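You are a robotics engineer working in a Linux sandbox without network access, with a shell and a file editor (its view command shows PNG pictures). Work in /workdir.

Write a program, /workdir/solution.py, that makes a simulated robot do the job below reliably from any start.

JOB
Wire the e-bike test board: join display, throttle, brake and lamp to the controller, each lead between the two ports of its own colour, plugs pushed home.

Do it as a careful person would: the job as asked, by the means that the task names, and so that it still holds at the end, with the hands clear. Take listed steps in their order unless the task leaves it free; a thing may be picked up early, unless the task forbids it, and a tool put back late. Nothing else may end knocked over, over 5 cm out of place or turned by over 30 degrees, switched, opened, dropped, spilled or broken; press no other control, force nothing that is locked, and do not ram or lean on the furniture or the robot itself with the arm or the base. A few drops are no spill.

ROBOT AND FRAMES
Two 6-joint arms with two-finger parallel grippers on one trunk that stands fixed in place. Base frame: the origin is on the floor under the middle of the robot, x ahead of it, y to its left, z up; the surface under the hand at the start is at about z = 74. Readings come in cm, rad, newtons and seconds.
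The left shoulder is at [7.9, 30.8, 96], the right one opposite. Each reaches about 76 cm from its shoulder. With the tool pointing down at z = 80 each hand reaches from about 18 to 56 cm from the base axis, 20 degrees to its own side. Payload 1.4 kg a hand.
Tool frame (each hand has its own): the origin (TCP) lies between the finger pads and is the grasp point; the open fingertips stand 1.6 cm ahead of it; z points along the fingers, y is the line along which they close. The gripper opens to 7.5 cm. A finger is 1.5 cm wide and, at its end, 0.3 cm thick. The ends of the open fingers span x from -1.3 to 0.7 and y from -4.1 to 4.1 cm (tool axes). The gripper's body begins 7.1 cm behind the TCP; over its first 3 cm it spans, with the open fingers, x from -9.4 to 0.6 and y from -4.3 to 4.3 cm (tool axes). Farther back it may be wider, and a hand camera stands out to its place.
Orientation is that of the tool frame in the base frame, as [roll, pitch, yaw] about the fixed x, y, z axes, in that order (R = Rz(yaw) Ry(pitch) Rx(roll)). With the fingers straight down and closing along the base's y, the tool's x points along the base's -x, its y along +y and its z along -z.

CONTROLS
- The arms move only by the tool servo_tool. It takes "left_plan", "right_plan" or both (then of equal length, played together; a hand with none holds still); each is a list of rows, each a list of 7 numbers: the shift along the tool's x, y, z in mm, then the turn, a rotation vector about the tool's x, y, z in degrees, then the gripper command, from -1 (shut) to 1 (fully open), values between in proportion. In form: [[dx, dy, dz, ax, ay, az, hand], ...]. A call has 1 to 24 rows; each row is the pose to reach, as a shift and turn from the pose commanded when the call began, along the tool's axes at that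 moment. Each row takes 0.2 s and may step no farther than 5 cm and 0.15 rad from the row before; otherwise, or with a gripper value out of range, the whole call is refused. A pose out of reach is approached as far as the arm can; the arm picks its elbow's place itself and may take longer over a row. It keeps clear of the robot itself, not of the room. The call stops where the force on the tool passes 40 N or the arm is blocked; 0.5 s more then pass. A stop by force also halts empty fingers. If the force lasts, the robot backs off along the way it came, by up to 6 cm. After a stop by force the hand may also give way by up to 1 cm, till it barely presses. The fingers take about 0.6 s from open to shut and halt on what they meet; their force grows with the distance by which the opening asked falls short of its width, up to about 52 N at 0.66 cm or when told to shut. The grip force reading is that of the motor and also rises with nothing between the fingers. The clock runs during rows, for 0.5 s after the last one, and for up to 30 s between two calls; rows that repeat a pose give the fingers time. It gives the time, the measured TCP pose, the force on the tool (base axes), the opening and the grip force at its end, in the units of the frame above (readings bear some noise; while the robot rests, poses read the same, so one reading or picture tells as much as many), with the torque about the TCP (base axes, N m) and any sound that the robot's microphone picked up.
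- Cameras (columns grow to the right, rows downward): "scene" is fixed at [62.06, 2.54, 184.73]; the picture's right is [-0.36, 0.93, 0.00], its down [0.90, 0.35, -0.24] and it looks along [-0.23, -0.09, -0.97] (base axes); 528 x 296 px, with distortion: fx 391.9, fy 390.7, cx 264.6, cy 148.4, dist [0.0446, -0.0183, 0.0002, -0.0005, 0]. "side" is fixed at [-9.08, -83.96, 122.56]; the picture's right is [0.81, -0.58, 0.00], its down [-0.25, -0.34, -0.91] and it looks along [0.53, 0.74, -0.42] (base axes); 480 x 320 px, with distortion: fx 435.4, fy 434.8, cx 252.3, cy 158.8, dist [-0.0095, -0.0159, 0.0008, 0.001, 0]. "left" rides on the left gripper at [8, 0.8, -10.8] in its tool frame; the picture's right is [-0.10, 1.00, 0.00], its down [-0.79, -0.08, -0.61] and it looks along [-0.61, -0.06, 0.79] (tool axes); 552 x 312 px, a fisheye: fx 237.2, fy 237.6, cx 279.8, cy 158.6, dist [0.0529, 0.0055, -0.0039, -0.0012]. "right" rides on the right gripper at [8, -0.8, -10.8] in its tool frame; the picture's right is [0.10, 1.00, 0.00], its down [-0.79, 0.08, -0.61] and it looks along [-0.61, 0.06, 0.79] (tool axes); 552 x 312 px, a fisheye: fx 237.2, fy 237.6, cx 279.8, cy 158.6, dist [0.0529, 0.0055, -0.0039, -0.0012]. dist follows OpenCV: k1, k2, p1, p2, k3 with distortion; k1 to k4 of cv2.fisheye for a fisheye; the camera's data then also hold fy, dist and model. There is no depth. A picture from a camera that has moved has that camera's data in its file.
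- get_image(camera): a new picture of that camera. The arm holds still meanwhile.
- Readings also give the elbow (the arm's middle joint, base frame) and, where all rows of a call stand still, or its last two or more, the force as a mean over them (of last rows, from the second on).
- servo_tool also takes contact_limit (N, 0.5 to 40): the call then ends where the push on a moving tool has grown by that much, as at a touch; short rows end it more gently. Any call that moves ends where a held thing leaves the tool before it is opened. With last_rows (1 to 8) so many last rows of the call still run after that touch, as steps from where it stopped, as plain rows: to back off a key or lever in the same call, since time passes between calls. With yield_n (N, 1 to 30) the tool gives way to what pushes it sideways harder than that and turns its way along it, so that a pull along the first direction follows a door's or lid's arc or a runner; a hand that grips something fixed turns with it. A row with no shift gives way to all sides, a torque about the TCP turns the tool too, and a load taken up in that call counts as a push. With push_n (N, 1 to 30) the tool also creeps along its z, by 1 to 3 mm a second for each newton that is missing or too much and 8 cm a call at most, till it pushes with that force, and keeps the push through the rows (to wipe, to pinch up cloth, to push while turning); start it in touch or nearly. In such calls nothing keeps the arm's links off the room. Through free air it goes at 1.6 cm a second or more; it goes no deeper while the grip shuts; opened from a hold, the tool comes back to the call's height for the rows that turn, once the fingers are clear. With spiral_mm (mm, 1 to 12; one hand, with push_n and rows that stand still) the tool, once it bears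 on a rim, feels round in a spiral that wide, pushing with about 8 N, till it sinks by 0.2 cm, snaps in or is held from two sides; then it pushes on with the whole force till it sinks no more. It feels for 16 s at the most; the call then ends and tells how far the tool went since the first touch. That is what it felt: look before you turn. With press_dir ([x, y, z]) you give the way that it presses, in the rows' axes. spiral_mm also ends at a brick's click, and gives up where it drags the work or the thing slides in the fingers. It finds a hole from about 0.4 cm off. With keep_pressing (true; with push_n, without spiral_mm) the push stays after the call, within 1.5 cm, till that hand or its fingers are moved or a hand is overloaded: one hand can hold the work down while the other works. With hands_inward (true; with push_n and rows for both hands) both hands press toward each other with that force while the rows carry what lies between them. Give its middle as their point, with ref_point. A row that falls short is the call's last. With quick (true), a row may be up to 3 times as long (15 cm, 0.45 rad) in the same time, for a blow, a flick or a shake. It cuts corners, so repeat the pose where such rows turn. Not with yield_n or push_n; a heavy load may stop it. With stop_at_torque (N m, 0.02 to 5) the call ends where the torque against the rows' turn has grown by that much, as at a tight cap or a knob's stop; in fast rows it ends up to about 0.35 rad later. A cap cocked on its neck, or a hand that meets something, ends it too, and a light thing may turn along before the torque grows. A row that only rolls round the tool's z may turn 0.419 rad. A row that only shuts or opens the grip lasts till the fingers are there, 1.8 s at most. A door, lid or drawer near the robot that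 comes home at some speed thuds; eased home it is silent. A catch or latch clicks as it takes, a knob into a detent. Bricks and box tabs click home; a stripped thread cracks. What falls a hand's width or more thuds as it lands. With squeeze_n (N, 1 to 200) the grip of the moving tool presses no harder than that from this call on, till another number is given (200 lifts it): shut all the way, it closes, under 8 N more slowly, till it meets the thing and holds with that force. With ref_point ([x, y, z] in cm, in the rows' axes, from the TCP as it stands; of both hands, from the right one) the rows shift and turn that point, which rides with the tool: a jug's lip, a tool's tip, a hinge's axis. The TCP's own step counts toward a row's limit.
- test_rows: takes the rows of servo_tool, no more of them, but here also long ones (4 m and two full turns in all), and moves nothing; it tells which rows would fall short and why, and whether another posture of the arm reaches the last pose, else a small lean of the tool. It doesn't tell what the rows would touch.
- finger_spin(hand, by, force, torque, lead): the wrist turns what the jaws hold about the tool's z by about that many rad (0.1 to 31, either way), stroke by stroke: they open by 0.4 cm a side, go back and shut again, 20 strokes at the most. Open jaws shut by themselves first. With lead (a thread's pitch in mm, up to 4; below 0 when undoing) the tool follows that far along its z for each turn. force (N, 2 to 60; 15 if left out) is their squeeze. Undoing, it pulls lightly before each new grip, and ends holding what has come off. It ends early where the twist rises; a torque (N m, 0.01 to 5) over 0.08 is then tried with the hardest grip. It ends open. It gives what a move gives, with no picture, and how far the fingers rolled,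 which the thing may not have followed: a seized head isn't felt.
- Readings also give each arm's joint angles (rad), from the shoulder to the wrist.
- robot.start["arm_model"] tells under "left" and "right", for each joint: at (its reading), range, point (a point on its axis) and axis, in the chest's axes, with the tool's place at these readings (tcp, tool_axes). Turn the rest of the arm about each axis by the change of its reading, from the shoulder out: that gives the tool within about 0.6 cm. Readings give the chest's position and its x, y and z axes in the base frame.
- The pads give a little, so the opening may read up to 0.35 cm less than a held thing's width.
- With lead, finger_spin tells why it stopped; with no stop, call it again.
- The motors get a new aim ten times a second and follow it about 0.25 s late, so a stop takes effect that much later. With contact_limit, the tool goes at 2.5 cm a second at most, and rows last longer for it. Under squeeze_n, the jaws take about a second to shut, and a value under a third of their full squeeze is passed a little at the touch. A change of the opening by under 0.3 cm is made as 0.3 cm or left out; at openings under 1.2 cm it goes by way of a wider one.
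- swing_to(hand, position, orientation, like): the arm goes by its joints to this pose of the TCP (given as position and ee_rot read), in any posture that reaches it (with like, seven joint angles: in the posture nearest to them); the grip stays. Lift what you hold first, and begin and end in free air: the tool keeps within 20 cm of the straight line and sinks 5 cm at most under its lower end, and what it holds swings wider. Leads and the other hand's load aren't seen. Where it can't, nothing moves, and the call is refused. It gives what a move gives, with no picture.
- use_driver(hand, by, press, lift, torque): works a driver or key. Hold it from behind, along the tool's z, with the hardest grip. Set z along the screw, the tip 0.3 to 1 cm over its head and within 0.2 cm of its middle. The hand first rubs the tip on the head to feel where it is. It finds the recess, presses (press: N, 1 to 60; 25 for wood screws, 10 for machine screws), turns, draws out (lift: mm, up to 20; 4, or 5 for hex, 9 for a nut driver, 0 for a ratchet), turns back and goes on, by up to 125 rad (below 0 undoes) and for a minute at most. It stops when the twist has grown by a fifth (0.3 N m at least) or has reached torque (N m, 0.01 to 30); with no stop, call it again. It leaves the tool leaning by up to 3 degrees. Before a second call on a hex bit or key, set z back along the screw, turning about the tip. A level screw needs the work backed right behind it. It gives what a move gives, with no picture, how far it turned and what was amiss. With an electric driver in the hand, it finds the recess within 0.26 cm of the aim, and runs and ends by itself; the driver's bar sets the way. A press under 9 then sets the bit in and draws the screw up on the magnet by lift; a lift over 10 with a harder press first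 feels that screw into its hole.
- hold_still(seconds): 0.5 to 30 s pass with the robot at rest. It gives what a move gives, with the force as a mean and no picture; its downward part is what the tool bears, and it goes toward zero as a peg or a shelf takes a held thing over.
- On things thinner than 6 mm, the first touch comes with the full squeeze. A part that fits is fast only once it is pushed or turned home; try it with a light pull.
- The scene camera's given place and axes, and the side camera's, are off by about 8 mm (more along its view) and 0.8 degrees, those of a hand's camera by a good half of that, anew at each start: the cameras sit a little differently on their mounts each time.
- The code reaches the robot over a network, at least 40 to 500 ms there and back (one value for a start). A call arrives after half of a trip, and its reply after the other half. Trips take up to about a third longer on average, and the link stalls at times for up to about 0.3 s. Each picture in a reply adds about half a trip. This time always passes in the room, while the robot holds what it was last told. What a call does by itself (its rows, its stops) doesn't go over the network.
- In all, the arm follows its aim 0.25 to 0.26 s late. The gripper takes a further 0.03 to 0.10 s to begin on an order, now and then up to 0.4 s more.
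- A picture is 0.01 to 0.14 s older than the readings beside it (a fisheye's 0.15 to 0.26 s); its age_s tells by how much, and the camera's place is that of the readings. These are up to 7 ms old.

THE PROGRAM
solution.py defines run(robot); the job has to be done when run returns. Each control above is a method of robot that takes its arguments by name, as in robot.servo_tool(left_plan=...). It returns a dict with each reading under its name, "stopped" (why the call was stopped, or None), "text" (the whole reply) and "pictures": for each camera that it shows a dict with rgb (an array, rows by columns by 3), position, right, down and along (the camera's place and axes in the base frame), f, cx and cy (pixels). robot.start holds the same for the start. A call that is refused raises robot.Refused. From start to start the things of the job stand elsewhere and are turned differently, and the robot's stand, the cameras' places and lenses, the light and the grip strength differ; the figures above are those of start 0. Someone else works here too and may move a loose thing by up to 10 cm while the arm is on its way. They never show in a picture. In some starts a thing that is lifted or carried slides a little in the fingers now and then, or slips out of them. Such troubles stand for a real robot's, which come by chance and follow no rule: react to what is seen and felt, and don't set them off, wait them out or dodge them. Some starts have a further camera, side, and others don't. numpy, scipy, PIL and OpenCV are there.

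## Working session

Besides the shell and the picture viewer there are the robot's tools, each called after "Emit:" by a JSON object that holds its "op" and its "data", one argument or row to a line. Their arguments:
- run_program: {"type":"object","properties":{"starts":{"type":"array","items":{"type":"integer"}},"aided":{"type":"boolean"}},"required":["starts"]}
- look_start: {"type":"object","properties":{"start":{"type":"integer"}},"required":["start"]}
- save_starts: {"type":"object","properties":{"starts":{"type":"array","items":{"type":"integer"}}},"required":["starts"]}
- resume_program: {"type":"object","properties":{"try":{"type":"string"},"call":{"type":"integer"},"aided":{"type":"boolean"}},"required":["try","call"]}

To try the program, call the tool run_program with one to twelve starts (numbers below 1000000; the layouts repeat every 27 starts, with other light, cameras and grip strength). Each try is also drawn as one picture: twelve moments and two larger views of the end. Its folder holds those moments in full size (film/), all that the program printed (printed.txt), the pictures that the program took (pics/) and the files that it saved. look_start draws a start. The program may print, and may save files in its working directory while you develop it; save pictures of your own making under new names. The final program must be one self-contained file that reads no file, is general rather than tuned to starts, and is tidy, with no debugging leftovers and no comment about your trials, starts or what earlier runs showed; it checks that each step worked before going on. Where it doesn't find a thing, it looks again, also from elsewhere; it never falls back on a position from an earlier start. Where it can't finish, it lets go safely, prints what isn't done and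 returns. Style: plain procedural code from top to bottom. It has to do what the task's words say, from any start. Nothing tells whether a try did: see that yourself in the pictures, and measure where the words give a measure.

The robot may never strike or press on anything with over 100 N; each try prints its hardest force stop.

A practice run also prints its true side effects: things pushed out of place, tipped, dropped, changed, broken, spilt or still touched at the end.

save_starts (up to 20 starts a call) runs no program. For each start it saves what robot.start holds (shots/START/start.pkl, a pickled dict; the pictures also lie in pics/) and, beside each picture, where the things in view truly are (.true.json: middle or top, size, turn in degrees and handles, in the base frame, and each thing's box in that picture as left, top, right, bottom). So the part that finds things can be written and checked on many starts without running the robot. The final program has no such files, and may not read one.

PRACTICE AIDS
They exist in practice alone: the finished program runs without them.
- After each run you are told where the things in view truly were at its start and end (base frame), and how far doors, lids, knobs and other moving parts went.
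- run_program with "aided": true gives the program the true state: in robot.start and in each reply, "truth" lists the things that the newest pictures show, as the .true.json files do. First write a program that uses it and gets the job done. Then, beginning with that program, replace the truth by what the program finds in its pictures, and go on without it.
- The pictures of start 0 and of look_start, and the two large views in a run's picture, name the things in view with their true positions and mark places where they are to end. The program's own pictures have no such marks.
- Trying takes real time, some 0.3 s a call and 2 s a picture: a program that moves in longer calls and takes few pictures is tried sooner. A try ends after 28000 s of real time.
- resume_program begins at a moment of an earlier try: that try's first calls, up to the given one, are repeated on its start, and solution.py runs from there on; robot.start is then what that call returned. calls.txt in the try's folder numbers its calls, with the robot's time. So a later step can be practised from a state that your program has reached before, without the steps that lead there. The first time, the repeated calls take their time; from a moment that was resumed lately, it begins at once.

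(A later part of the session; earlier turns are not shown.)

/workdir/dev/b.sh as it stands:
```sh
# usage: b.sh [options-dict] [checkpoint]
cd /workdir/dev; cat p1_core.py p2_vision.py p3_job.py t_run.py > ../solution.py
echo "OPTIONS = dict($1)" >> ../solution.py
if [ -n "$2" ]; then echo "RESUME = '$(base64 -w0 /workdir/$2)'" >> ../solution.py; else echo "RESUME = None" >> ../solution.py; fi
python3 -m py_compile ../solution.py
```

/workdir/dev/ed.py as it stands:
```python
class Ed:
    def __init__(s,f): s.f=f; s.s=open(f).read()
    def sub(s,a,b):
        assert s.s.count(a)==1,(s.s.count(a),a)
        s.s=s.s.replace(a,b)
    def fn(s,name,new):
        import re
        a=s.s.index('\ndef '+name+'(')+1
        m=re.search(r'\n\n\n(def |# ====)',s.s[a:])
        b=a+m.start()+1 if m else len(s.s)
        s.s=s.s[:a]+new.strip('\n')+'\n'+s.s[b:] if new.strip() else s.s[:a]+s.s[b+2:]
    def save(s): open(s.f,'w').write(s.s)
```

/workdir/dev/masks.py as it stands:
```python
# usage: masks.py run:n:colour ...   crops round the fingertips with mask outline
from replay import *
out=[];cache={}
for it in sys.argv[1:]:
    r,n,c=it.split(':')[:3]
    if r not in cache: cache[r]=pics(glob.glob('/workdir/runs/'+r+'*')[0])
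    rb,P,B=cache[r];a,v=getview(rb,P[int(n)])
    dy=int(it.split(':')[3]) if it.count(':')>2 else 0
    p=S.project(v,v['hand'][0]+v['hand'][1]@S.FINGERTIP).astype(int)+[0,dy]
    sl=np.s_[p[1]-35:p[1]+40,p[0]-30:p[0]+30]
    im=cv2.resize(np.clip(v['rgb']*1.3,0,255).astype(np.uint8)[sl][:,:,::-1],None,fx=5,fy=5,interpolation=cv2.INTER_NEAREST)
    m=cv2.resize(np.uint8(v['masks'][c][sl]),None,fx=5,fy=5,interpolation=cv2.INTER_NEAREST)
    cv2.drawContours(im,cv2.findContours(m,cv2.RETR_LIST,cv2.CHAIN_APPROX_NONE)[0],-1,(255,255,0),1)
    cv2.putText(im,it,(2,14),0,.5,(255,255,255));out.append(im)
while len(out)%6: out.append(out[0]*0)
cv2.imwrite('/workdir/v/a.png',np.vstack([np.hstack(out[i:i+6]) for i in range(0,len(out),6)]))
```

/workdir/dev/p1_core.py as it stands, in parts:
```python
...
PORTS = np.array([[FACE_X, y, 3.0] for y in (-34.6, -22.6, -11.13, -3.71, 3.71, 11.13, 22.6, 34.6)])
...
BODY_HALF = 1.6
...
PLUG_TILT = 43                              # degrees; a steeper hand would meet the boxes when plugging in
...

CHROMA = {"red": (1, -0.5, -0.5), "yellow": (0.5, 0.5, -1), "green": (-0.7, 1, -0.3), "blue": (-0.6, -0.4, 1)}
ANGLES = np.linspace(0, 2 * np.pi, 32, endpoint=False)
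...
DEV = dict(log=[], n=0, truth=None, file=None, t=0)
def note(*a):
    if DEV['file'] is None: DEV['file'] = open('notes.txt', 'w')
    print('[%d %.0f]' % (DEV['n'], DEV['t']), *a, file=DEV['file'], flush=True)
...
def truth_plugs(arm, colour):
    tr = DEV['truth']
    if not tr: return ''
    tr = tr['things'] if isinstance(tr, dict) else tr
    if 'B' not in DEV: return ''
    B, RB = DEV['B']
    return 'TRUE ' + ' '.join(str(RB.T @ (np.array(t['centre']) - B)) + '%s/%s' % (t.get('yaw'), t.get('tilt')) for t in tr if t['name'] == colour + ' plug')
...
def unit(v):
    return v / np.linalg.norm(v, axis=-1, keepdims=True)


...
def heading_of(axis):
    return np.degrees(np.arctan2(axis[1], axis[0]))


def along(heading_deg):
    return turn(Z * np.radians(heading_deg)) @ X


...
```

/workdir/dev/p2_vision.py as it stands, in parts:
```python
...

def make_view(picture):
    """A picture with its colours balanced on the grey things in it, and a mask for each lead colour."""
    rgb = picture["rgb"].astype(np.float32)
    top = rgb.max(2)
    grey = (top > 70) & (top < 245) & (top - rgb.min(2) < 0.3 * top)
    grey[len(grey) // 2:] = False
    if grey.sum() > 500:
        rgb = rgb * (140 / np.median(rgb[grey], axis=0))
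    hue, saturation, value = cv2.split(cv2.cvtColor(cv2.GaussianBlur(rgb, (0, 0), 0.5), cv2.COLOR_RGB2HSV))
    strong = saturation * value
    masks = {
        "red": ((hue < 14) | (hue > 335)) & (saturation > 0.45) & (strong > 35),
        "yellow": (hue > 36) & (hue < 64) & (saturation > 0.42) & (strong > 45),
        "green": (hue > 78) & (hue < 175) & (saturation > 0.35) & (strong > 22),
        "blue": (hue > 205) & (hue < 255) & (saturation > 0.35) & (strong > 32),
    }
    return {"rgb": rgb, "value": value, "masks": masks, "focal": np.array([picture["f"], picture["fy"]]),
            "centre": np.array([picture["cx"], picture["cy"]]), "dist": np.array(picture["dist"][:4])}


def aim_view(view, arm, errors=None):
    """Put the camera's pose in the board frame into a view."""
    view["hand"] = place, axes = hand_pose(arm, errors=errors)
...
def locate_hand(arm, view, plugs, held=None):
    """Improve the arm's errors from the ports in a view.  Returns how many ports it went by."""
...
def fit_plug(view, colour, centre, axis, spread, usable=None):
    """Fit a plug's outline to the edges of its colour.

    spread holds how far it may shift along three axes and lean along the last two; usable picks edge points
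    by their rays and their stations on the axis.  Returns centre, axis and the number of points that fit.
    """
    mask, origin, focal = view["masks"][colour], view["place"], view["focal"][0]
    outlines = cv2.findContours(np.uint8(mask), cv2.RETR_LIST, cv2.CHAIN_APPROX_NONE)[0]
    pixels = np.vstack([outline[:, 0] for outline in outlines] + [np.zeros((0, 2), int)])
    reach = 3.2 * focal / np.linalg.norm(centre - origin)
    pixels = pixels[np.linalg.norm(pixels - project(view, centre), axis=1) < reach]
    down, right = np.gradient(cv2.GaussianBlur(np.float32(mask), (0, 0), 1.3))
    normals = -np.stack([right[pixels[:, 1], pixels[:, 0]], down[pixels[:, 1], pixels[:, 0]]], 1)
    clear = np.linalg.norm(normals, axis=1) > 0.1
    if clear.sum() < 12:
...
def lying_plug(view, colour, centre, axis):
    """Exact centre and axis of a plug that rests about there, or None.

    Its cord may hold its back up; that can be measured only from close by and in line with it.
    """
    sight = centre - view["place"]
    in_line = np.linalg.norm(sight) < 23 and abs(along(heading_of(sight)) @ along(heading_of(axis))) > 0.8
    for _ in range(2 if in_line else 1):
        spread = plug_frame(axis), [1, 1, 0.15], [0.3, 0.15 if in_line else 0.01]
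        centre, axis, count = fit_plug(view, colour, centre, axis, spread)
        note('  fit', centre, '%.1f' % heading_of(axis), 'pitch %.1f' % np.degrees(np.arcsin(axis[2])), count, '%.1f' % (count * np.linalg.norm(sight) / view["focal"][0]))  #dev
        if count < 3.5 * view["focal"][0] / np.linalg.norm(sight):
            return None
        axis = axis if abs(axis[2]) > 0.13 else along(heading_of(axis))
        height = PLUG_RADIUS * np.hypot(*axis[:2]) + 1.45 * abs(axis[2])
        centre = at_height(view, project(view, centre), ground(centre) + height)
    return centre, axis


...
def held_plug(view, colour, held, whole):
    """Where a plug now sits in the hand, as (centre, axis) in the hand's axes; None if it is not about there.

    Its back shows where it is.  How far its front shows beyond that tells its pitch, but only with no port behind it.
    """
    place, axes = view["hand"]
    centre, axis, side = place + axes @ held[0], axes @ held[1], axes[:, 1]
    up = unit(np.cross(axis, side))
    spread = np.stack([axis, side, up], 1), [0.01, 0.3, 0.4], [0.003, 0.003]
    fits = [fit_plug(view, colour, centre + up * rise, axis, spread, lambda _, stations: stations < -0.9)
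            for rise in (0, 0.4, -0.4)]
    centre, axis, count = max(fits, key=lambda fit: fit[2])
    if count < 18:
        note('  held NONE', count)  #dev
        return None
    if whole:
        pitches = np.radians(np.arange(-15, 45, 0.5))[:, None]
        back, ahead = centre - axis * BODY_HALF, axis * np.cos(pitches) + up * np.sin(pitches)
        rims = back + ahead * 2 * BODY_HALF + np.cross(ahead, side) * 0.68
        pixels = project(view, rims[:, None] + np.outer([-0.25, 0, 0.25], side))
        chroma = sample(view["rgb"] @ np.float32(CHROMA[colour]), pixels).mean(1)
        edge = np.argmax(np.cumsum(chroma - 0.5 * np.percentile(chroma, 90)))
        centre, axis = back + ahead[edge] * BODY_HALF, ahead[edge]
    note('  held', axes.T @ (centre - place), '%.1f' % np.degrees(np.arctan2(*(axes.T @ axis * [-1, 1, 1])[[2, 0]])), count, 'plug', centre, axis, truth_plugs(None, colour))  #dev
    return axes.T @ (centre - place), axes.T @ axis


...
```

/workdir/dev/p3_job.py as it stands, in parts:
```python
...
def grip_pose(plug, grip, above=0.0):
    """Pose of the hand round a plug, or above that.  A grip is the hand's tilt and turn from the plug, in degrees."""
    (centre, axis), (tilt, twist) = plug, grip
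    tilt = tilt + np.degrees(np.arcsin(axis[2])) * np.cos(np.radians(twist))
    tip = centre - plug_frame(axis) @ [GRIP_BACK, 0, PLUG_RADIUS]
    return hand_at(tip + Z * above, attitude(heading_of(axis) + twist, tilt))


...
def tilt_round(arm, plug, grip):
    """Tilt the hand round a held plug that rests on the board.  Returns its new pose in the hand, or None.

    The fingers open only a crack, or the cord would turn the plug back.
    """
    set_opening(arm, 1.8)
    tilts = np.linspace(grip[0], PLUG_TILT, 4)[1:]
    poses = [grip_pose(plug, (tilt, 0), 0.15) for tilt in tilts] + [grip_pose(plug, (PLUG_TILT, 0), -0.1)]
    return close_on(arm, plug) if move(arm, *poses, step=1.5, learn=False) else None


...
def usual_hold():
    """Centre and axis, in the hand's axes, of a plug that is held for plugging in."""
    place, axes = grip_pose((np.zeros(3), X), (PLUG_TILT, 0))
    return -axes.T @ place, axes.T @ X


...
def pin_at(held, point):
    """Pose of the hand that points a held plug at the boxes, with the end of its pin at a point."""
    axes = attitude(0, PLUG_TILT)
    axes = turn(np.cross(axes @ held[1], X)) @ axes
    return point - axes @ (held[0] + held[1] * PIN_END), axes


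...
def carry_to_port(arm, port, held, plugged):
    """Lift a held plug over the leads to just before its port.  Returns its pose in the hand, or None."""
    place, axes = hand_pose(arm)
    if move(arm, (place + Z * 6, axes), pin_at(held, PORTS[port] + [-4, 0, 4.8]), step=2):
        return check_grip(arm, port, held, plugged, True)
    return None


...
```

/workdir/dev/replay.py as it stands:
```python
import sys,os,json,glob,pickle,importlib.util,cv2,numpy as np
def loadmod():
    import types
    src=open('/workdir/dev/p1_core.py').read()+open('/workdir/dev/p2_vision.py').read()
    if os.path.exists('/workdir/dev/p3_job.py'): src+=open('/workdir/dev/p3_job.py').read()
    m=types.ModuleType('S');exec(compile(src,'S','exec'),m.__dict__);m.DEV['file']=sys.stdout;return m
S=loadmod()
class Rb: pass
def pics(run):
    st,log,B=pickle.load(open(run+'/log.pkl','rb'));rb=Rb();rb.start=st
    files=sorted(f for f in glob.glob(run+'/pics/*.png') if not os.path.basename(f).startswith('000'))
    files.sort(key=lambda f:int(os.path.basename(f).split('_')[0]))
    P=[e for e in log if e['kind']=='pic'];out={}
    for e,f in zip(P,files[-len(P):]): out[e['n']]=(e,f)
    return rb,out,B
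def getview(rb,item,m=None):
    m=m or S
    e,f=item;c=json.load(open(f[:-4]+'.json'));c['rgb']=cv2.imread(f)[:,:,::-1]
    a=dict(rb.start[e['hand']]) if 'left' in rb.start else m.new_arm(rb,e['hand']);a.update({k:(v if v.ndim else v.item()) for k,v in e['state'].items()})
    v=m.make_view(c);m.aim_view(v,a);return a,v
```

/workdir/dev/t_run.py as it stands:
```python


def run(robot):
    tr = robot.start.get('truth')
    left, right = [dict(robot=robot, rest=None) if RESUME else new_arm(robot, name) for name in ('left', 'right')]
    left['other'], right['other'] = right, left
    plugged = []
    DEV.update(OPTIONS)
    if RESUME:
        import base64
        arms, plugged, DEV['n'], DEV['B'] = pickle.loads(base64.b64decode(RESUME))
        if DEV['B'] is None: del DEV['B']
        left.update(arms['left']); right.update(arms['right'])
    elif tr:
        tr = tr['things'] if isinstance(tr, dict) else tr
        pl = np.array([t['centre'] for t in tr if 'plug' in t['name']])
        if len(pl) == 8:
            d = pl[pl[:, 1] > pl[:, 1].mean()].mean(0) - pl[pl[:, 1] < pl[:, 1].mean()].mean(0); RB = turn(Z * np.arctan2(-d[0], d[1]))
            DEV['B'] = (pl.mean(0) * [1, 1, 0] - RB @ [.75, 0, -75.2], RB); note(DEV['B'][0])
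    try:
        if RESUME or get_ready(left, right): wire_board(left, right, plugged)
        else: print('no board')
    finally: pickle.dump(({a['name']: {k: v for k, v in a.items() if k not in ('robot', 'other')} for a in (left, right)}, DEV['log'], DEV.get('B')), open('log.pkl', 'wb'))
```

View /workdir/v/a.png

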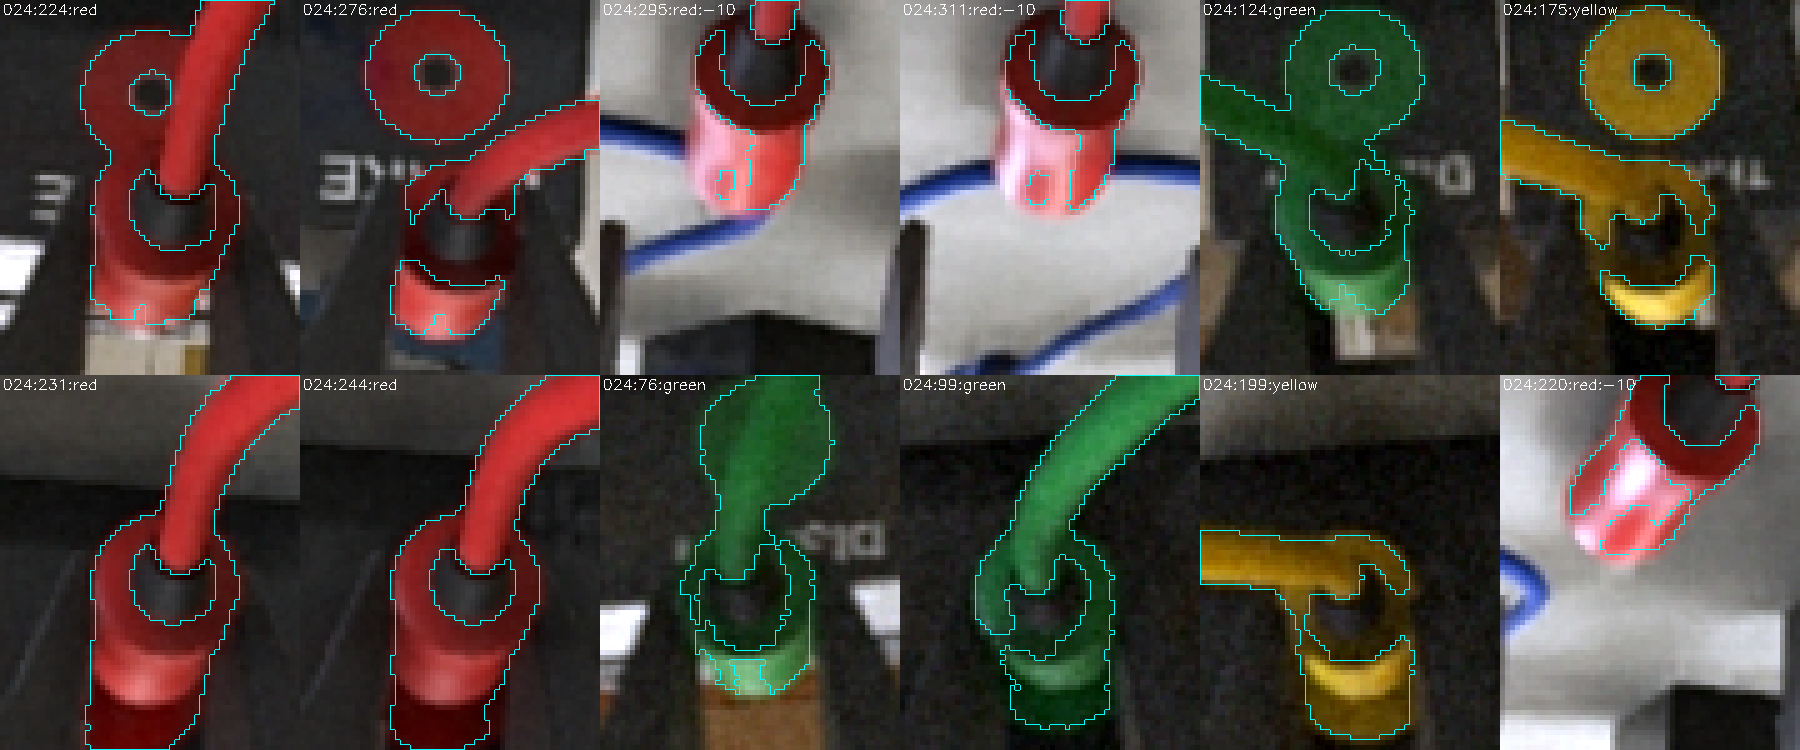

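```bash
cd /workdir/dev && python3 - <<'E'
from ed import Ed
e=Ed('p2_vision.py')
e.fn('make_view','''
def make_view(picture):
    """A picture with its colours balanced on the grey things in it.

    For each lead colour it has a mask, and a wider one that takes in the colour's shadows and highlights.
    """
    rgb = picture["rgb"].astype(np.float32)
    top = rgb.max(2)
    grey = (top > 70) & (top < 245) & (top - rgb.min(2) < 0.3 * top)
    grey[len(grey) // 2:] = False
    if grey.sum() > 500:
        rgb = rgb * (140 / np.median(rgb[grey], axis=0))
    hue, saturation, value = cv2.split(cv2.cvtColor(cv2.GaussianBlur(rgb, (0, 0), 0.5), cv2.COLOR_RGB2HSV))
    masks, shades = {}, {}
    for colour, (first_hue, last_hue, least_saturation, least_strength) in COLOUR_RANGES.items():
        in_range = (hue - first_hue) % 360 < last_hue - first_hue
        masks[colour] = in_range & (saturation > least_saturation) & (saturation * value > least_strength)
        pale = np.interp(value, [100, 170], [least_saturation, 0.22])
        shades[colour] = in_range & (saturation > pale) & (saturation * value > 18)
    return {"rgb": rgb, "value": value, "masks": masks, "shades": shades, "dist": np.array(picture["dist"][:4]),
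            "focal": np.array([picture["f"], picture["fy"]]), "centre": np.array([picture["cx"], picture["cy"]])}
''')
e.sub('''mask, origin, focal = view["masks"][colour]''','''mask, origin, focal = view["shades"][colour]''')
e.sub('''    in_line = np.linalg.norm(sight) < 23 and abs(along(heading_of(sight)) @ along(heading_of(axis))) > 0.8
''','''    in_line = np.linalg.norm(sight) < 23 and abs(unit(sight) @ along(heading_of(axis))) > 0.7
''')
e.sub('count < 3.5 * view','count < (2.7 if in_line else 3.5) * view')
e.save()
e=Ed('p1_core.py')
e.sub('''CHROMA = {''','''# First and last hue in degrees, least saturation, least saturation times value.
COLOUR_RANGES = {"red": (-28, 14, 0.45, 35), "yellow": (36, 64, 0.42, 45),
                 "green": (78, 175, 0.35, 22), "blue": (205, 255, 0.35, 32)}
CHROMA = {''')
e.save()
e=Ed('t_run.py')
e.sub('''def run(robot):''','''def logged(f):
    def g(view, *a):
        out = f(view, *a)
        DEV['log'].append(dict(kind='fn', n=DEV['n'], name=f.__name__, args=a, out=out, pose={k: view[k] for k in ('hand', 'place', 'axes')}, truth=DEV['truth'], r={}))
        return out
    return g
held_plug, lying_plug, lying_plugs, plug_standoff, port_is_taken = map(logged, (held_plug, lying_plug, lying_plugs, plug_standoff, port_is_taken))


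def run(robot):''')
e.save()
E
sed -i "s/v\['masks'\]/v['shades']/" masks.py
cat > _a.py <<'E'
from replay import *
import re
run='/workdir/runs/024_start12'
rb,P,B=pics(run); log=S.DEV['file']=open('/tmp/n.txt','w')
def col(n): return 'green' if n<160 else 'yellow' if n<214 else 'red'
for l in open(run+'/notes.txt'):
    if 'held' in l:
        n=int(l[1:].split()[0])
        if n%3 and n not in (71,76,124,175,224,229,276): continue
        a,v=getview(rb,P[n]); h=S.usual_hold(); S.DEV['n']=n
        S.locate_hand(a,v,[],h); S.held_plug(v,col(n),h,n in (71,76,124,129,175,180,224,229,276))
        print('OLD',l.strip(),file=log)
log.close()
E
python3 _a.py; grep -v locate /tmp/n.txt | sed 's/  */ /g' | cut -c1-150; python3 masks.py 024:224:red 024:276:red 024:295:red:-10 024:311:red:-10 024:124:green 024:175:yellow 024:231:red 024:244:red 024:76:green 024:99:green 024:199:yellow 024:220:red:-10
```

```text
[71 0] held [-0.69 -0.08 1.29] 42.5 37 plug [ 1.85 10.87 7.62] [ 1. -0.01 0. ] 
OLD [71 124] held [-0.66 -0.08 1.24] 43.0 42 plug [ 1.79 10.87 7.63] [ 1. -0.01 -0.01] TRUE [ 1.77 10.78 7.6 ]-91.0/90 [-3.77 39.91 0.7 ]-174.0/90
[76 0] held [-0.7 -0.06 1.29] 42.5 39 plug [ 1.87 10.9 7.62] [ 1. -0.01 0.01] 
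OLD [76 133] held [-0.65 -0.05 1.24] 43.0 29 plug [ 1.8 10.91 7.63] [ 1. -0.01 -0. ] TRUE [ 1.77 10.88 7.6 ]-91.0/90 [-3.77 39.91 0.7 ]-174.0/90
[78 0] held [-0.66 -0.08 1.33] 43.0 36 plug [ 4.86 10.97 2.95] [ 1. -0. -0.] 
OLD [78 136] held [-0.62 -0.08 1.27] 43.0 35 plug [ 4.79 10.97 2.97] [ 1. -0. -0.] TRUE [ 4.67 10.91 3. ]-91.0/90 [-3.57 39.81 0.7 ]-171.0/90
[87 0] held [-0.69 -0.07 1.3 ] 43.0 36 plug [ 6.16 11.14 3.16] [ 1. -0. -0.] 
OLD [87 149] held [-0.65 -0.07 1.23] 43.0 39 plug [ 6.09 11.14 3.18] [ 1. -0. -0.] TRUE [ 5.97 11.12 3.1 ]-91.0/87 [-3.17 39.92 0.7 ]-171.0/90
[93 0] held [-0.7 -0.07 1.29] 43.0 38 plug [ 6.3 11.16 3.06] [ 1. -0.01 0.04] 
OLD [93 154] held [-0.62 -0.07 1.26] 45.6 38 plug [ 6.22 11.16 3.03] [ 1. -0.01 -0. ] TRUE [ 6.17 11.13 3. ]-91.0/89 [-3.17 39.92 0.7 ]-171.0/90
[99 0] held [-0.7 -0.08 1.29] 43.0 40 plug [ 6.5 11.14 3.05] [ 1. -0. 0.04] 
OLD [99 160] held [-0.6 -0.08 1.27] 45.7 39 plug [ 6.42 11.14 3. ] [ 1. -0.01 -0. ] TRUE [ 6.37 11.13 3. ]-91.0/89 [-3.17 39.92 0.7 ]-170.0/90
[124 0] held [-0.66 -0.07 1.33] 42.5 35 plug [ 1.81 34.56 7.42] [1. 0. 0.01] 
OLD [124 207] held [-0.61 -0.07 1.24] 43.3 28 plug [ 1.72 34.57 7.44] [ 1. 0. -0.] TRUE [ 6.87 11.14 3. ]-91.0/90 [ 1.69 34.48 7.4 ]89.0/90
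[129 0] held [-0.66 -0.07 1.33] 42.5 39 plug [ 1.91 34.58 7.49] [1. 0. 0.01] 
OLD [129 217] held [-0.61 -0.07 1.24] 43.3 29 plug [ 1.82 34.58 7.51] [ 1. 0. -0.] TRUE [ 6.87 11.14 3. ]-91.0/90 [ 1.79 34.48 7.5 ]90.0/90
[141 0] held [-0.65 -0.07 1.34] 43.0 38 plug [ 6.24 34.58 3.04] [ 1. -0. 0.01] 
OLD [141 234] held [-0.6 -0.06 1.24] 43.3 41 plug [ 6.14 34.59 3.07] [ 1. -0. -0.] TRUE [ 6.77 11.13 3. ]-91.0/90 [ 5.99 34.53 3.1 ]86.0/88
[147 0] held [-0.65 -0.07 1.34] 43.0 39 plug [ 6.66 34.49 2.99] [ 1. -0. 0.02] 
OLD [147 240] held [-0.58 -0.06 1.26] 43.9 35 plug [ 6.54 34.53 2.99] [1. 0. 0.] TRUE [ 6.77 11.13 3. ]-91.0/90 [ 6.29 34.53 3.1 ]87.0/89
[175 0] held [-0.77 -0.06 1.22] 43.0 35 plug [ 1.39 22.55 7.8 ] [ 1. 0.01 -0.01] 
OLD [175 296] held [-0.94 -0.06 1.44] 42.3 27 plug [ 1.66 22.55 7.74] [1. 0.01 0. ] TRUE [6.76 3.73 3. ]-91.0/89 [ 1.63 22.47 7.7 ]89.0/88
[180 0] held [-0.77 -0.06 1.22] 43.0 36 plug [ 1.42 22.56 7.81] [ 1. 0. -0.01] 
OLD [180 306] held [-0.93 -0.05 1.45] 42.3 27 plug [ 1.7 22.56 7.76] [1. 0. 0.] TRUE [6.76 3.73 3. ]-92.0/89 [ 1.63 22.47 7.7 ]89.0/88
[189 0] held [-0.75 -0.05 1.24] 43.0 35 plug [ 5.79 22.56 3.15] [ 1. -0. -0.01] 
OLD [189 318] held [-0.92 -0.05 1.47] 42.3 24 plug [ 6.06 22.56 3.1 ] [ 1. -0. -0.] TRUE [6.66 3.73 3. ]-92.0/89 [ 5.93 22.53 3.1 ]88.0/88
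[195 0] held [-0.75 -0.07 1.24] 43.0 39 plug [ 6.09 22.57 3.07] [ 1. -0.01 0.02] 
OLD [195 324] held [-0.9 -0.04 1.49] 44.1 28 plug [ 6.37 22.59 3. ] [ 1. 0. -0.] TRUE [6.66 3.73 3. ]-92.0/89 [ 6.23 22.53 3. ]89.0/89
[201 0] held [-0.75 -0.07 1.24] 43.0 42 plug [ 6.19 22.55 3.07] [ 1. -0. 0.02] 
OLD [201 329] held [-0.91 -0.03 1.48] 44.1 26 plug [ 6.46 22.59 3. ] [1. 0.01 0. ] TRUE [6.66 3.73 3. ]-92.0/90 [ 6.33 22.53 3. ]89.0/89
[224 0] held [-0.66 0.11 1.33] 42.5 22 plug [ 1.93 -3.77 7.39] [1. 0. 0.] 
OLD [224 376] held [-0.65 0.1 1.31] 42.5 21 plug [ 1.91 -3.78 7.39] [1. 0. 0.] TRUE [ 1.55 -3.83 7.4 ]-91.0/90 [ -4.39 -18.1 0.7 ]-5.0/90
[229 0] held [-0.66 0.11 1.32] 42.5 21 plug [ 1.92 -3.78 7.41] [1. 0. 0.] 
OLD [229 385] held [-0.65 0.09 1.3 ] 42.0 23 plug [ 1.89 -3.8 7.41] [1. 0. 0.01] TRUE [ 1.55 -3.83 7.4 ]-91.0/90 [ -4.39 -18.1 0.7 ]-5.0/90
[231 0] held [-0.61 0.1 1.37] 43.0 35 plug [ 4.77 -3.51 3.09] [ 1. 0. -0.01] 
OLD [231 388] held [-0.62 0.09 1.32] 42.0 37 plug [ 4.74 -3.52 3.13] [1. 0. 0.01] TRUE [ 4.34 -3.6 3.2 ]-91.0/89 [ -4.59 -18.1 0.7 ]-8.0/90
[234 0] held [-0.61 0.1 1.37] 43.0 32 plug [ 5.44 -3.76 3.03] [ 1. -0. -0.02] 
OLD [234 392] held [-0.62 0.09 1.31] 42.0 36 plug [ 5.4 -3.76 3.08] [1. 0. 0.] TRUE [ 5.05 -3.79 3.1 ]-91.0/89 [ -4.49 -18. 0.7 ]-8.0/90
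[240 0] held [-0.61 0.1 1.37] 43.0 32 plug [ 6.32 -3.67 2.93] [ 1. 0. -0.02] 
OLD [240 399] held [-0.61 0.09 1.3 ] 41.9 37 plug [ 6.27 -3.67 2.98] [1. 0. 0.] TRUE [ 5.94 -3.68 3. ]-91.0/89 [ -4.49 -18. 0.7 ]-8.0/90
[246 0] held [-0.61 0.1 1.37] 43.0 32 plug [ 6.62 -3.68 2.93] [ 1. 0.01 -0.02] 
OLD [246 405] held [-0.6 0.08 1.28] 41.7 35 plug [ 6.55 -3.7 2.99] [ 1. -0. 0.] TRUE [ 6.24 -3.67 3. ]-90.0/89 [ -4.49 -17.9 0.7 ]-9.0/90
[252 0] held [-0.61 0.1 1.37] 43.0 33 plug [ 6.77 -3.7 2.93] [ 1. 0.02 -0.02] 
OLD [252 411] held [-0.59 0.08 1.27] 41.9 36 plug [ 6.68 -3.72 3. ] [1. 0. 0.] TRUE [ 6.34 -3.77 3.1 ]-90.0/89 [ -4.49 -17.9 0.7 ]-9.0/90
[276 0] held [-0.8 -0.05 1.19] 45.0 29 plug [ 1.86 -22.56 7.99] [ 1. 0. -0.04] 
OLD [276 462] held NONE 15
```

View /workdir/v/a.png

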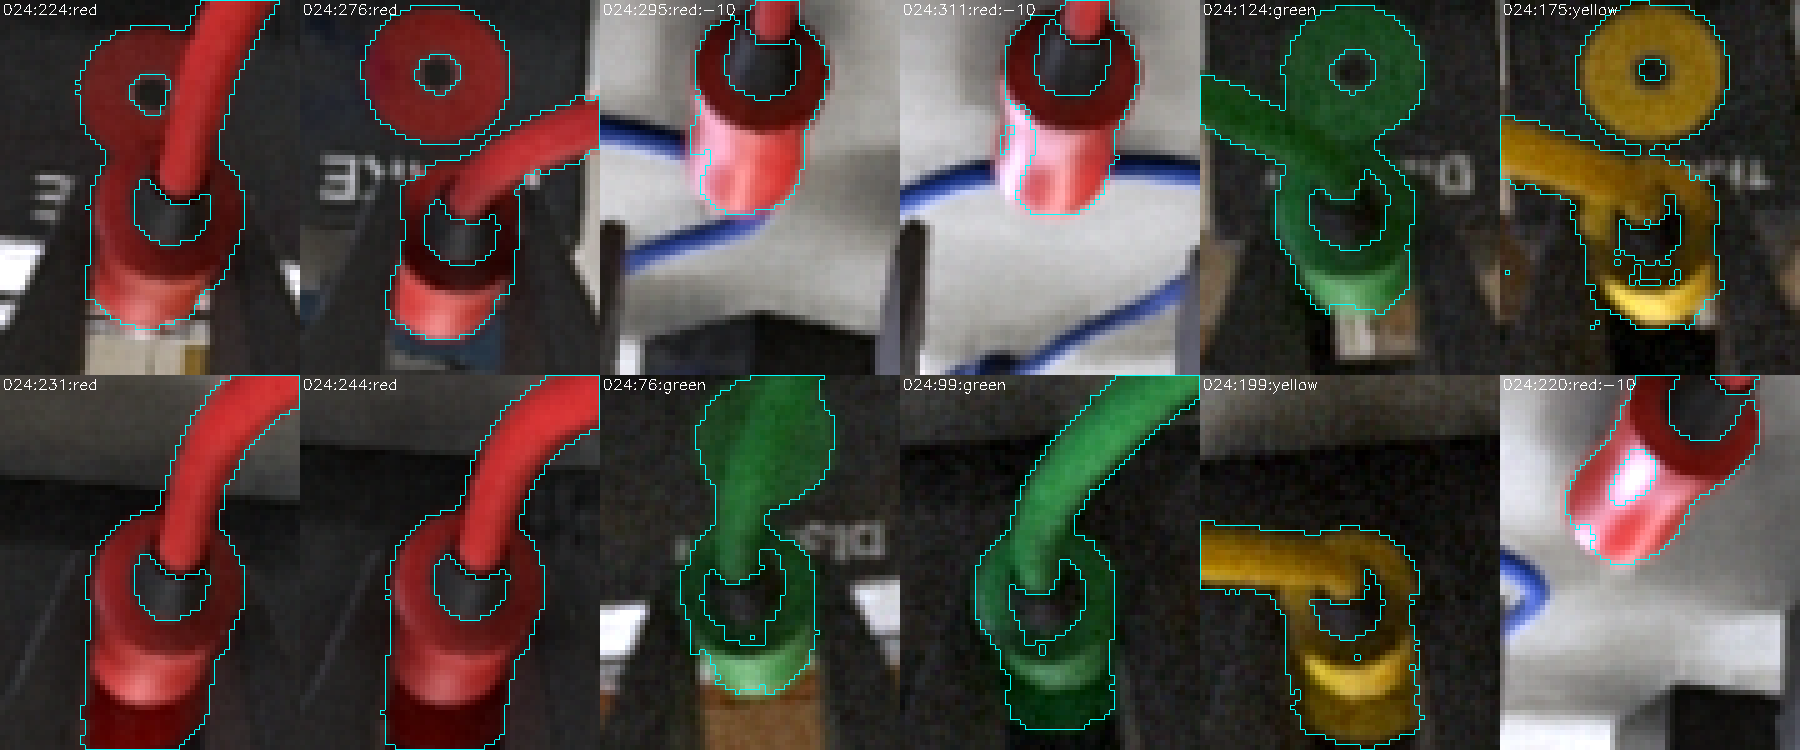

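```bash
cd /workdir/dev && python3 - <<'E'
from ed import Ed
e=Ed('p3_job.py')
e.sub('''pin_at(held, PORTS[port] + [-4, 0, 4.8])''','''pin_at(held, PORTS[port] + [-4, 2.5 * arm["side"], 4.5])''')
e.sub('''    tilts = np.linspace(grip[0], PLUG_TILT, 4)[1:]
    poses = [grip_pose(plug, (tilt, 0), 0.15) for tilt in tilts] + [grip_pose(plug, (PLUG_TILT, 0), -0.1)]
''','''    tilts, ahead = np.linspace(grip[0], PLUG_TILT, 4)[1:], (plug[0] + plug[1] * 0.25, plug[1])
    poses = [grip_pose(ahead, (tilt, 0), 0.15) for tilt in tilts] + [grip_pose(ahead, (PLUG_TILT, 0), -0.1)]
''')
e.save()
e=Ed('p2_vision.py')
e.sub('''    spread = np.stack([axis, side, up], 1), [0.01, 0.3, 0.4], [0.003, 0.003]
    fits = [fit_plug(view, colour, centre + up * rise, axis, spread, lambda _, stations: stations < -0.9)
            for rise in (0, 0.4, -0.4)]
    centre, axis, count = max(fits, key=lambda fit: fit[2])
    if count < 18:
        note('  held NONE', count)  #dev
        return None
''','''    sight = unit(centre - axis * BODY_HALF - view["place"])
    spread = np.stack([sight, side, up], 1), [0.4, 0.3, 0.4], [0.003, 0.003]
    fits = [fit_plug(view, colour, centre + up * rise, axis, spread, lambda _, stations: stations < -0.9)
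            for rise in (0, 0.4, -0.4)]
    seen, _, count = max(fits, key=lambda fit: fit[2])
    if count < 18:
        note('  held NONE', count)  #dev
        return None
    DEV['slide'] = (seen - centre) @ axis  #dev
    centre = seen - sight * ((seen - centre) @ axis) / (sight @ axis)
''')
e.sub('''count, 'plug', centre, axis, truth_plugs(None, colour))''','''count, 'plug', centre, axis, 'slide %.2f' % DEV['slide'], truth_plugs(None, colour))''')
e.save()
E
python3 _a.py; grep -v "locate\|OLD" /tmp/n.txt | sed 's/  */ /g' | cut -c1-150; sh b.sh "tries=6"
```

```text
[71 0] held [-0.7 -0.07 1.29] 43.0 44 plug [ 1.85 10.88 7.62] [ 1. -0.01 -0. ] slide -0.45 
[76 0] held [-0.71 -0.06 1.28] 43.0 40 plug [ 1.87 10.9 7.64] [ 1. -0.01 -0. ] slide -0.31 
[78 0] held [-0.68 -0.07 1.31] 43.0 44 plug [ 4.86 10.98 2.98] [ 1. -0. -0.] slide -0.49 
[87 0] held [-0.72 -0.07 1.26] 43.0 42 plug [ 6.17 11.14 3.21] [ 1. -0. -0.] slide -0.55 
[93 0] held [-0.73 -0.07 1.26] 43.0 43 plug [ 6.3 11.16 3.1 ] [ 1. -0.01 0.04] slide -0.51 
[99 0] held [-0.71 -0.07 1.28] 43.0 41 plug [ 6.5 11.14 3.07] [ 1. -0. 0.04] slide -0.30 
[124 0] held [-0.67 -0.06 1.32] 43.0 36 plug [ 1.81 34.57 7.42] [1. 0. 0.] slide -0.33 
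[129 0] held [-0.66 -0.06 1.33] 43.0 41 plug [ 1.91 34.59 7.48] [1. 0. 0.] slide -0.32 
[141 0] held [-0.67 -0.06 1.32] 43.0 45 plug [ 6.24 34.59 3.07] [ 1. -0. 0.01] slide -0.40 
[147 0] held [-0.66 -0.07 1.33] 43.0 43 plug [ 6.66 34.5 3.02] [ 1. -0. 0.02] slide -0.37 
[175 0] held [-0.76 -0.06 1.22] 42.5 39 plug [ 1.38 22.55 7.79] [ 1. 0.01 -0. ] slide 0.30 
[180 0] held [-0.76 -0.06 1.22] 42.5 36 plug [ 1.42 22.56 7.81] [1. 0. 0.] slide 0.29 
[189 0] held [-0.74 -0.05 1.25] 43.0 40 plug [ 5.79 22.57 3.14] [ 1. -0. -0.01] slide 0.37 
[195 0] held [-0.73 -0.05 1.26] 43.0 40 plug [ 6.09 22.59 3.05] [ 1. -0.01 0.02] slide 0.47 
[201 0] held [-0.74 -0.05 1.25] 43.0 44 plug [ 6.19 22.57 3.05] [ 1. -0. 0.02] slide 0.45 
[224 0] held [-0.67 0.09 1.32] 42.5 40 plug [ 1.93 -3.78 7.4 ] [ 1. 0. -0.] slide -0.67 
[229 0] held [-0.68 0.09 1.31] 42.5 42 plug [ 1.93 -3.8 7.43] [1. 0. 0.] slide -0.73 
[231 0] held [-0.65 0.09 1.34] 43.0 48 plug [ 4.78 -3.52 3.14] [ 1. 0. -0.01] slide -0.71 
[234 0] held [-0.65 0.09 1.34] 43.0 49 plug [ 5.45 -3.77 3.09] [ 1. -0. -0.02] slide -0.70 
[240 0] held [-0.65 0.09 1.34] 43.0 48 plug [ 6.33 -3.68 2.98] [ 1. 0. -0.02] slide -0.70 
[246 0] held [-0.65 0.09 1.34] 43.0 48 plug [ 6.62 -3.69 2.98] [ 1. 0.01 -0.02] slide -0.70 
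[252 0] held [-0.66 0.09 1.34] 43.0 48 plug [ 6.78 -3.71 2.99] [ 1. 0.02 -0.02] slide -0.73 
[276 0] held [-0.77 0.02 1.22] 42.5 29 plug [ 1.86 -22.49 7.95] [ 1. 0. -0.] slide 1.28 
```

Emit:
{"op": "run_program", "data": {
  "starts": [0,3,7],
  "aided": true
}}

```text
start 0: the program ran to its end; ended at 194 s after 82 calls; force stops 0; side effects: eb yellow lead a is still touched; picture: runs/025_start0/film.png
truly, at the start (base frame, cm): green lead middle [43.8, 20.1, 75.5]; green plug middle [47.3, 30.4, 75.9], turned -1.0 degrees; green plug middle [40.8, 30.6, 75.9], turned -1.0 degrees; yellow lead middle [43.2, -2.3, 75.5]; yellow plug middle [46.7, 8.0, 75.9], turned -1.0 degrees; yellow plug middle [40.2, 8.1, 75.9], turned -1.0 degrees; red lead middle [42.8, -18.3, 75.5]; red plug middle [45.8, -28.8, 75.9], turned 179.0 degrees; red plug middle [39.3, -28.6, 75.9], turned 179.0 degrees; blue lead middle [42.3, -40.8, 75.5]; blue plug middle [45.2, -51.3, 75.9], turned 179.0 degrees; blue plug middle [38.7, -51.1, 75.9], turned 179.0 degrees; e-bike test board middle [42.3, -10.3, 81.9], turned -91.0 degrees
truly, at the end (base frame, cm): green lead middle [43.8, 20.1, 75.5]; green plug middle [47.3, 30.4, 75.9], turned -1.0 degrees; green plug middle [40.8, 30.6, 75.9], turned -1.0 degrees; yellow lead middle [41.8, -0.7, 75.5]; yellow plug middle [40.9, 10.9, 75.9], turned 5.0 degrees; yellow plug middle [32.2, 4.8, 75.9], turned 47.0 degrees; red lead middle [42.8, -18.3, 75.5]; red plug middle [45.8, -28.8, 75.9], turned 179.0 degrees; red plug middle [39.3, -28.6, 75.9], turned 179.0 degrees; blue lead middle [42.3, -40.8, 75.5]; blue plug middle [45.2, -51.3, 75.9], turned 179.0 degrees; blue plug middle [38.7, -51.1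, 75.9], turned 179.0 degrees; e-bike test board middle [42.3, -10.3, 81.9], turned -91.0 degrees; carton leaflet middle [73.9, 13.0, 87.3], turned -90.0 degrees
FAILED 4

start 3: the program ran to its end; ended at 172 s after 82 calls; force stops 0; side effects: none; picture: runs/025_start3/film.png
truly, at the start (base frame, cm): green lead middle [46.2, 25.0, 75.5]; green plug middle [49.5, 35.4, 75.9], turned 0.0 degrees; green plug middle [43.0, 35.4, 75.9], turned 0.0 degrees; yellow lead middle [46.1, 2.5, 75.5]; yellow plug middle [49.4, 12.9, 75.9], turned 0.0 degrees; yellow plug middle [42.9, 12.9, 75.9], turned 0.0 degrees; red lead middle [46.1, -13.5, 75.5]; red plug middle [49.2, -23.9, 75.9], turned 180.0 degrees; red plug middle [42.7, -23.8, 75.9], turned 180.0 degrees; blue lead middle [46.0, -35.9, 75.5]; blue plug middle [49.1, -46.4, 75.9], turned 180.0 degrees; blue plug middle [42.6, -46.3, 75.9], turned 180.0 degrees; e-bike test board middle [45.3, -5.5, 81.9], turned -90.0 degrees; derailleur leaflet middle [73.9, -28.0, 87.3], turned -90.0 degrees; carton leaflet middle [73.9, 18.0, 87.3], turned -90.0 degrees
truly, at the end (base frame, cm): green lead middle [46.2, 25.0, 75.5]; green plug middle [49.5, 35.4, 75.9], turned 0.0 degrees; green plug middle [43.0, 35.4, 75.9], turned 0.0 degrees; yellow lead middle [45.4, 5.0, 75.5]; yellow plug middle [42.2, 16.2, 75.9], turned 17.0 degrees; yellow plug middle [36.3, 10.1, 75.9], turned 42.0 degrees; red lead middle [46.1, -13.5, 75.5]; red plug middle [49.2, -23.9, 75.9], turned 180.0 degrees; red plug middle [42.7, -23.8, 75.9], turned 180.0 degrees; blue lead middle [46.0, -35.9, 75.5]; blue plug middle [49.1, -46.4, 75.9], turned 180.0 degrees; blue plug middle [42.6, -46.3,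 75.9], turned 180.0 degrees; e-bike test board middle [45.3, -5.5, 81.9], turned -90.0 degrees; carton leaflet middle [73.9, 18.0, 87.3], turned -90.0 degrees; derailleur leaflet middle [73.9, -28.0, 87.3], turned -90.0 degrees
FAILED 4

start 7: the program ran to its end; ended at 702 s after 441 calls; force stops 0; side effects: none; picture: runs/025_start7/film.png
truly, at the start (base frame, cm): green lead middle [43.2, 25.7, 75.5]; green plug middle [46.3, 36.1, 75.9], turned 0.0 degrees; green plug middle [39.8, 36.1, 75.9], turned 0.0 degrees; yellow lead middle [43.2, 3.2, 75.5]; yellow plug middle [46.4, 13.6, 75.9], turned 0.0 degrees; yellow plug middle [39.9, 13.6, 75.9], turned 0.0 degrees; red lead middle [43.3, -12.8, 75.5]; red plug middle [46.6, -23.1, 75.9], turned -180.0 degrees; red plug middle [40.1, -23.1, 75.9], turned -180.0 degrees; blue lead middle [43.4, -35.2, 75.5]; blue plug middle [46.7, -45.6, 75.9], turned -180.0 degrees; blue plug middle [40.2, -45.6, 75.9], turned -180.0 degrees; e-bike test board middle [42.5, -4.8, 81.9], turned -90.0 degrees
truly, at the end (base frame, cm): green lead middle [41.9, 16.7, 77.2]; green plug middle [49.3, 6.3, 78.2], turned -90.0 degrees; green plug middle [49.2, 29.7, 78.2], turned 91.0 degrees; yellow lead middle [40.4, 8.0, 77.2]; yellow plug middle [49.3, -1.0, 78.2], turned -92.0 degrees; yellow plug middle [49.2, 17.7, 78.2], turned -89.0 degrees; red lead middle [41.3, -16.6, 77.6]; red plug middle [49.3, -8.5, 78.2], turned -89.0 degrees; red plug middle [49.2, -27.2, 78.2], turned 88.0 degrees; blue lead middle [43.0, -27.5, 77.2]; blue plug middle [49.3, -15.9, 78.2], turned -89.0 degrees; blue plug middle [49.4, -39.3, 78.2], turned -89.0 degrees; e-bike test board middle [42.4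, -4.8, 81.9], turned -90.0 degrees; derailleur leaflet middle [73.9, -28.0, 87.3], turned -90.0 degrees; carton leaflet middle [73.9, 18.0, 87.3], turned -90.0 degrees
done [4, 5, 7, 6, 3, 1, 2, 0]
```

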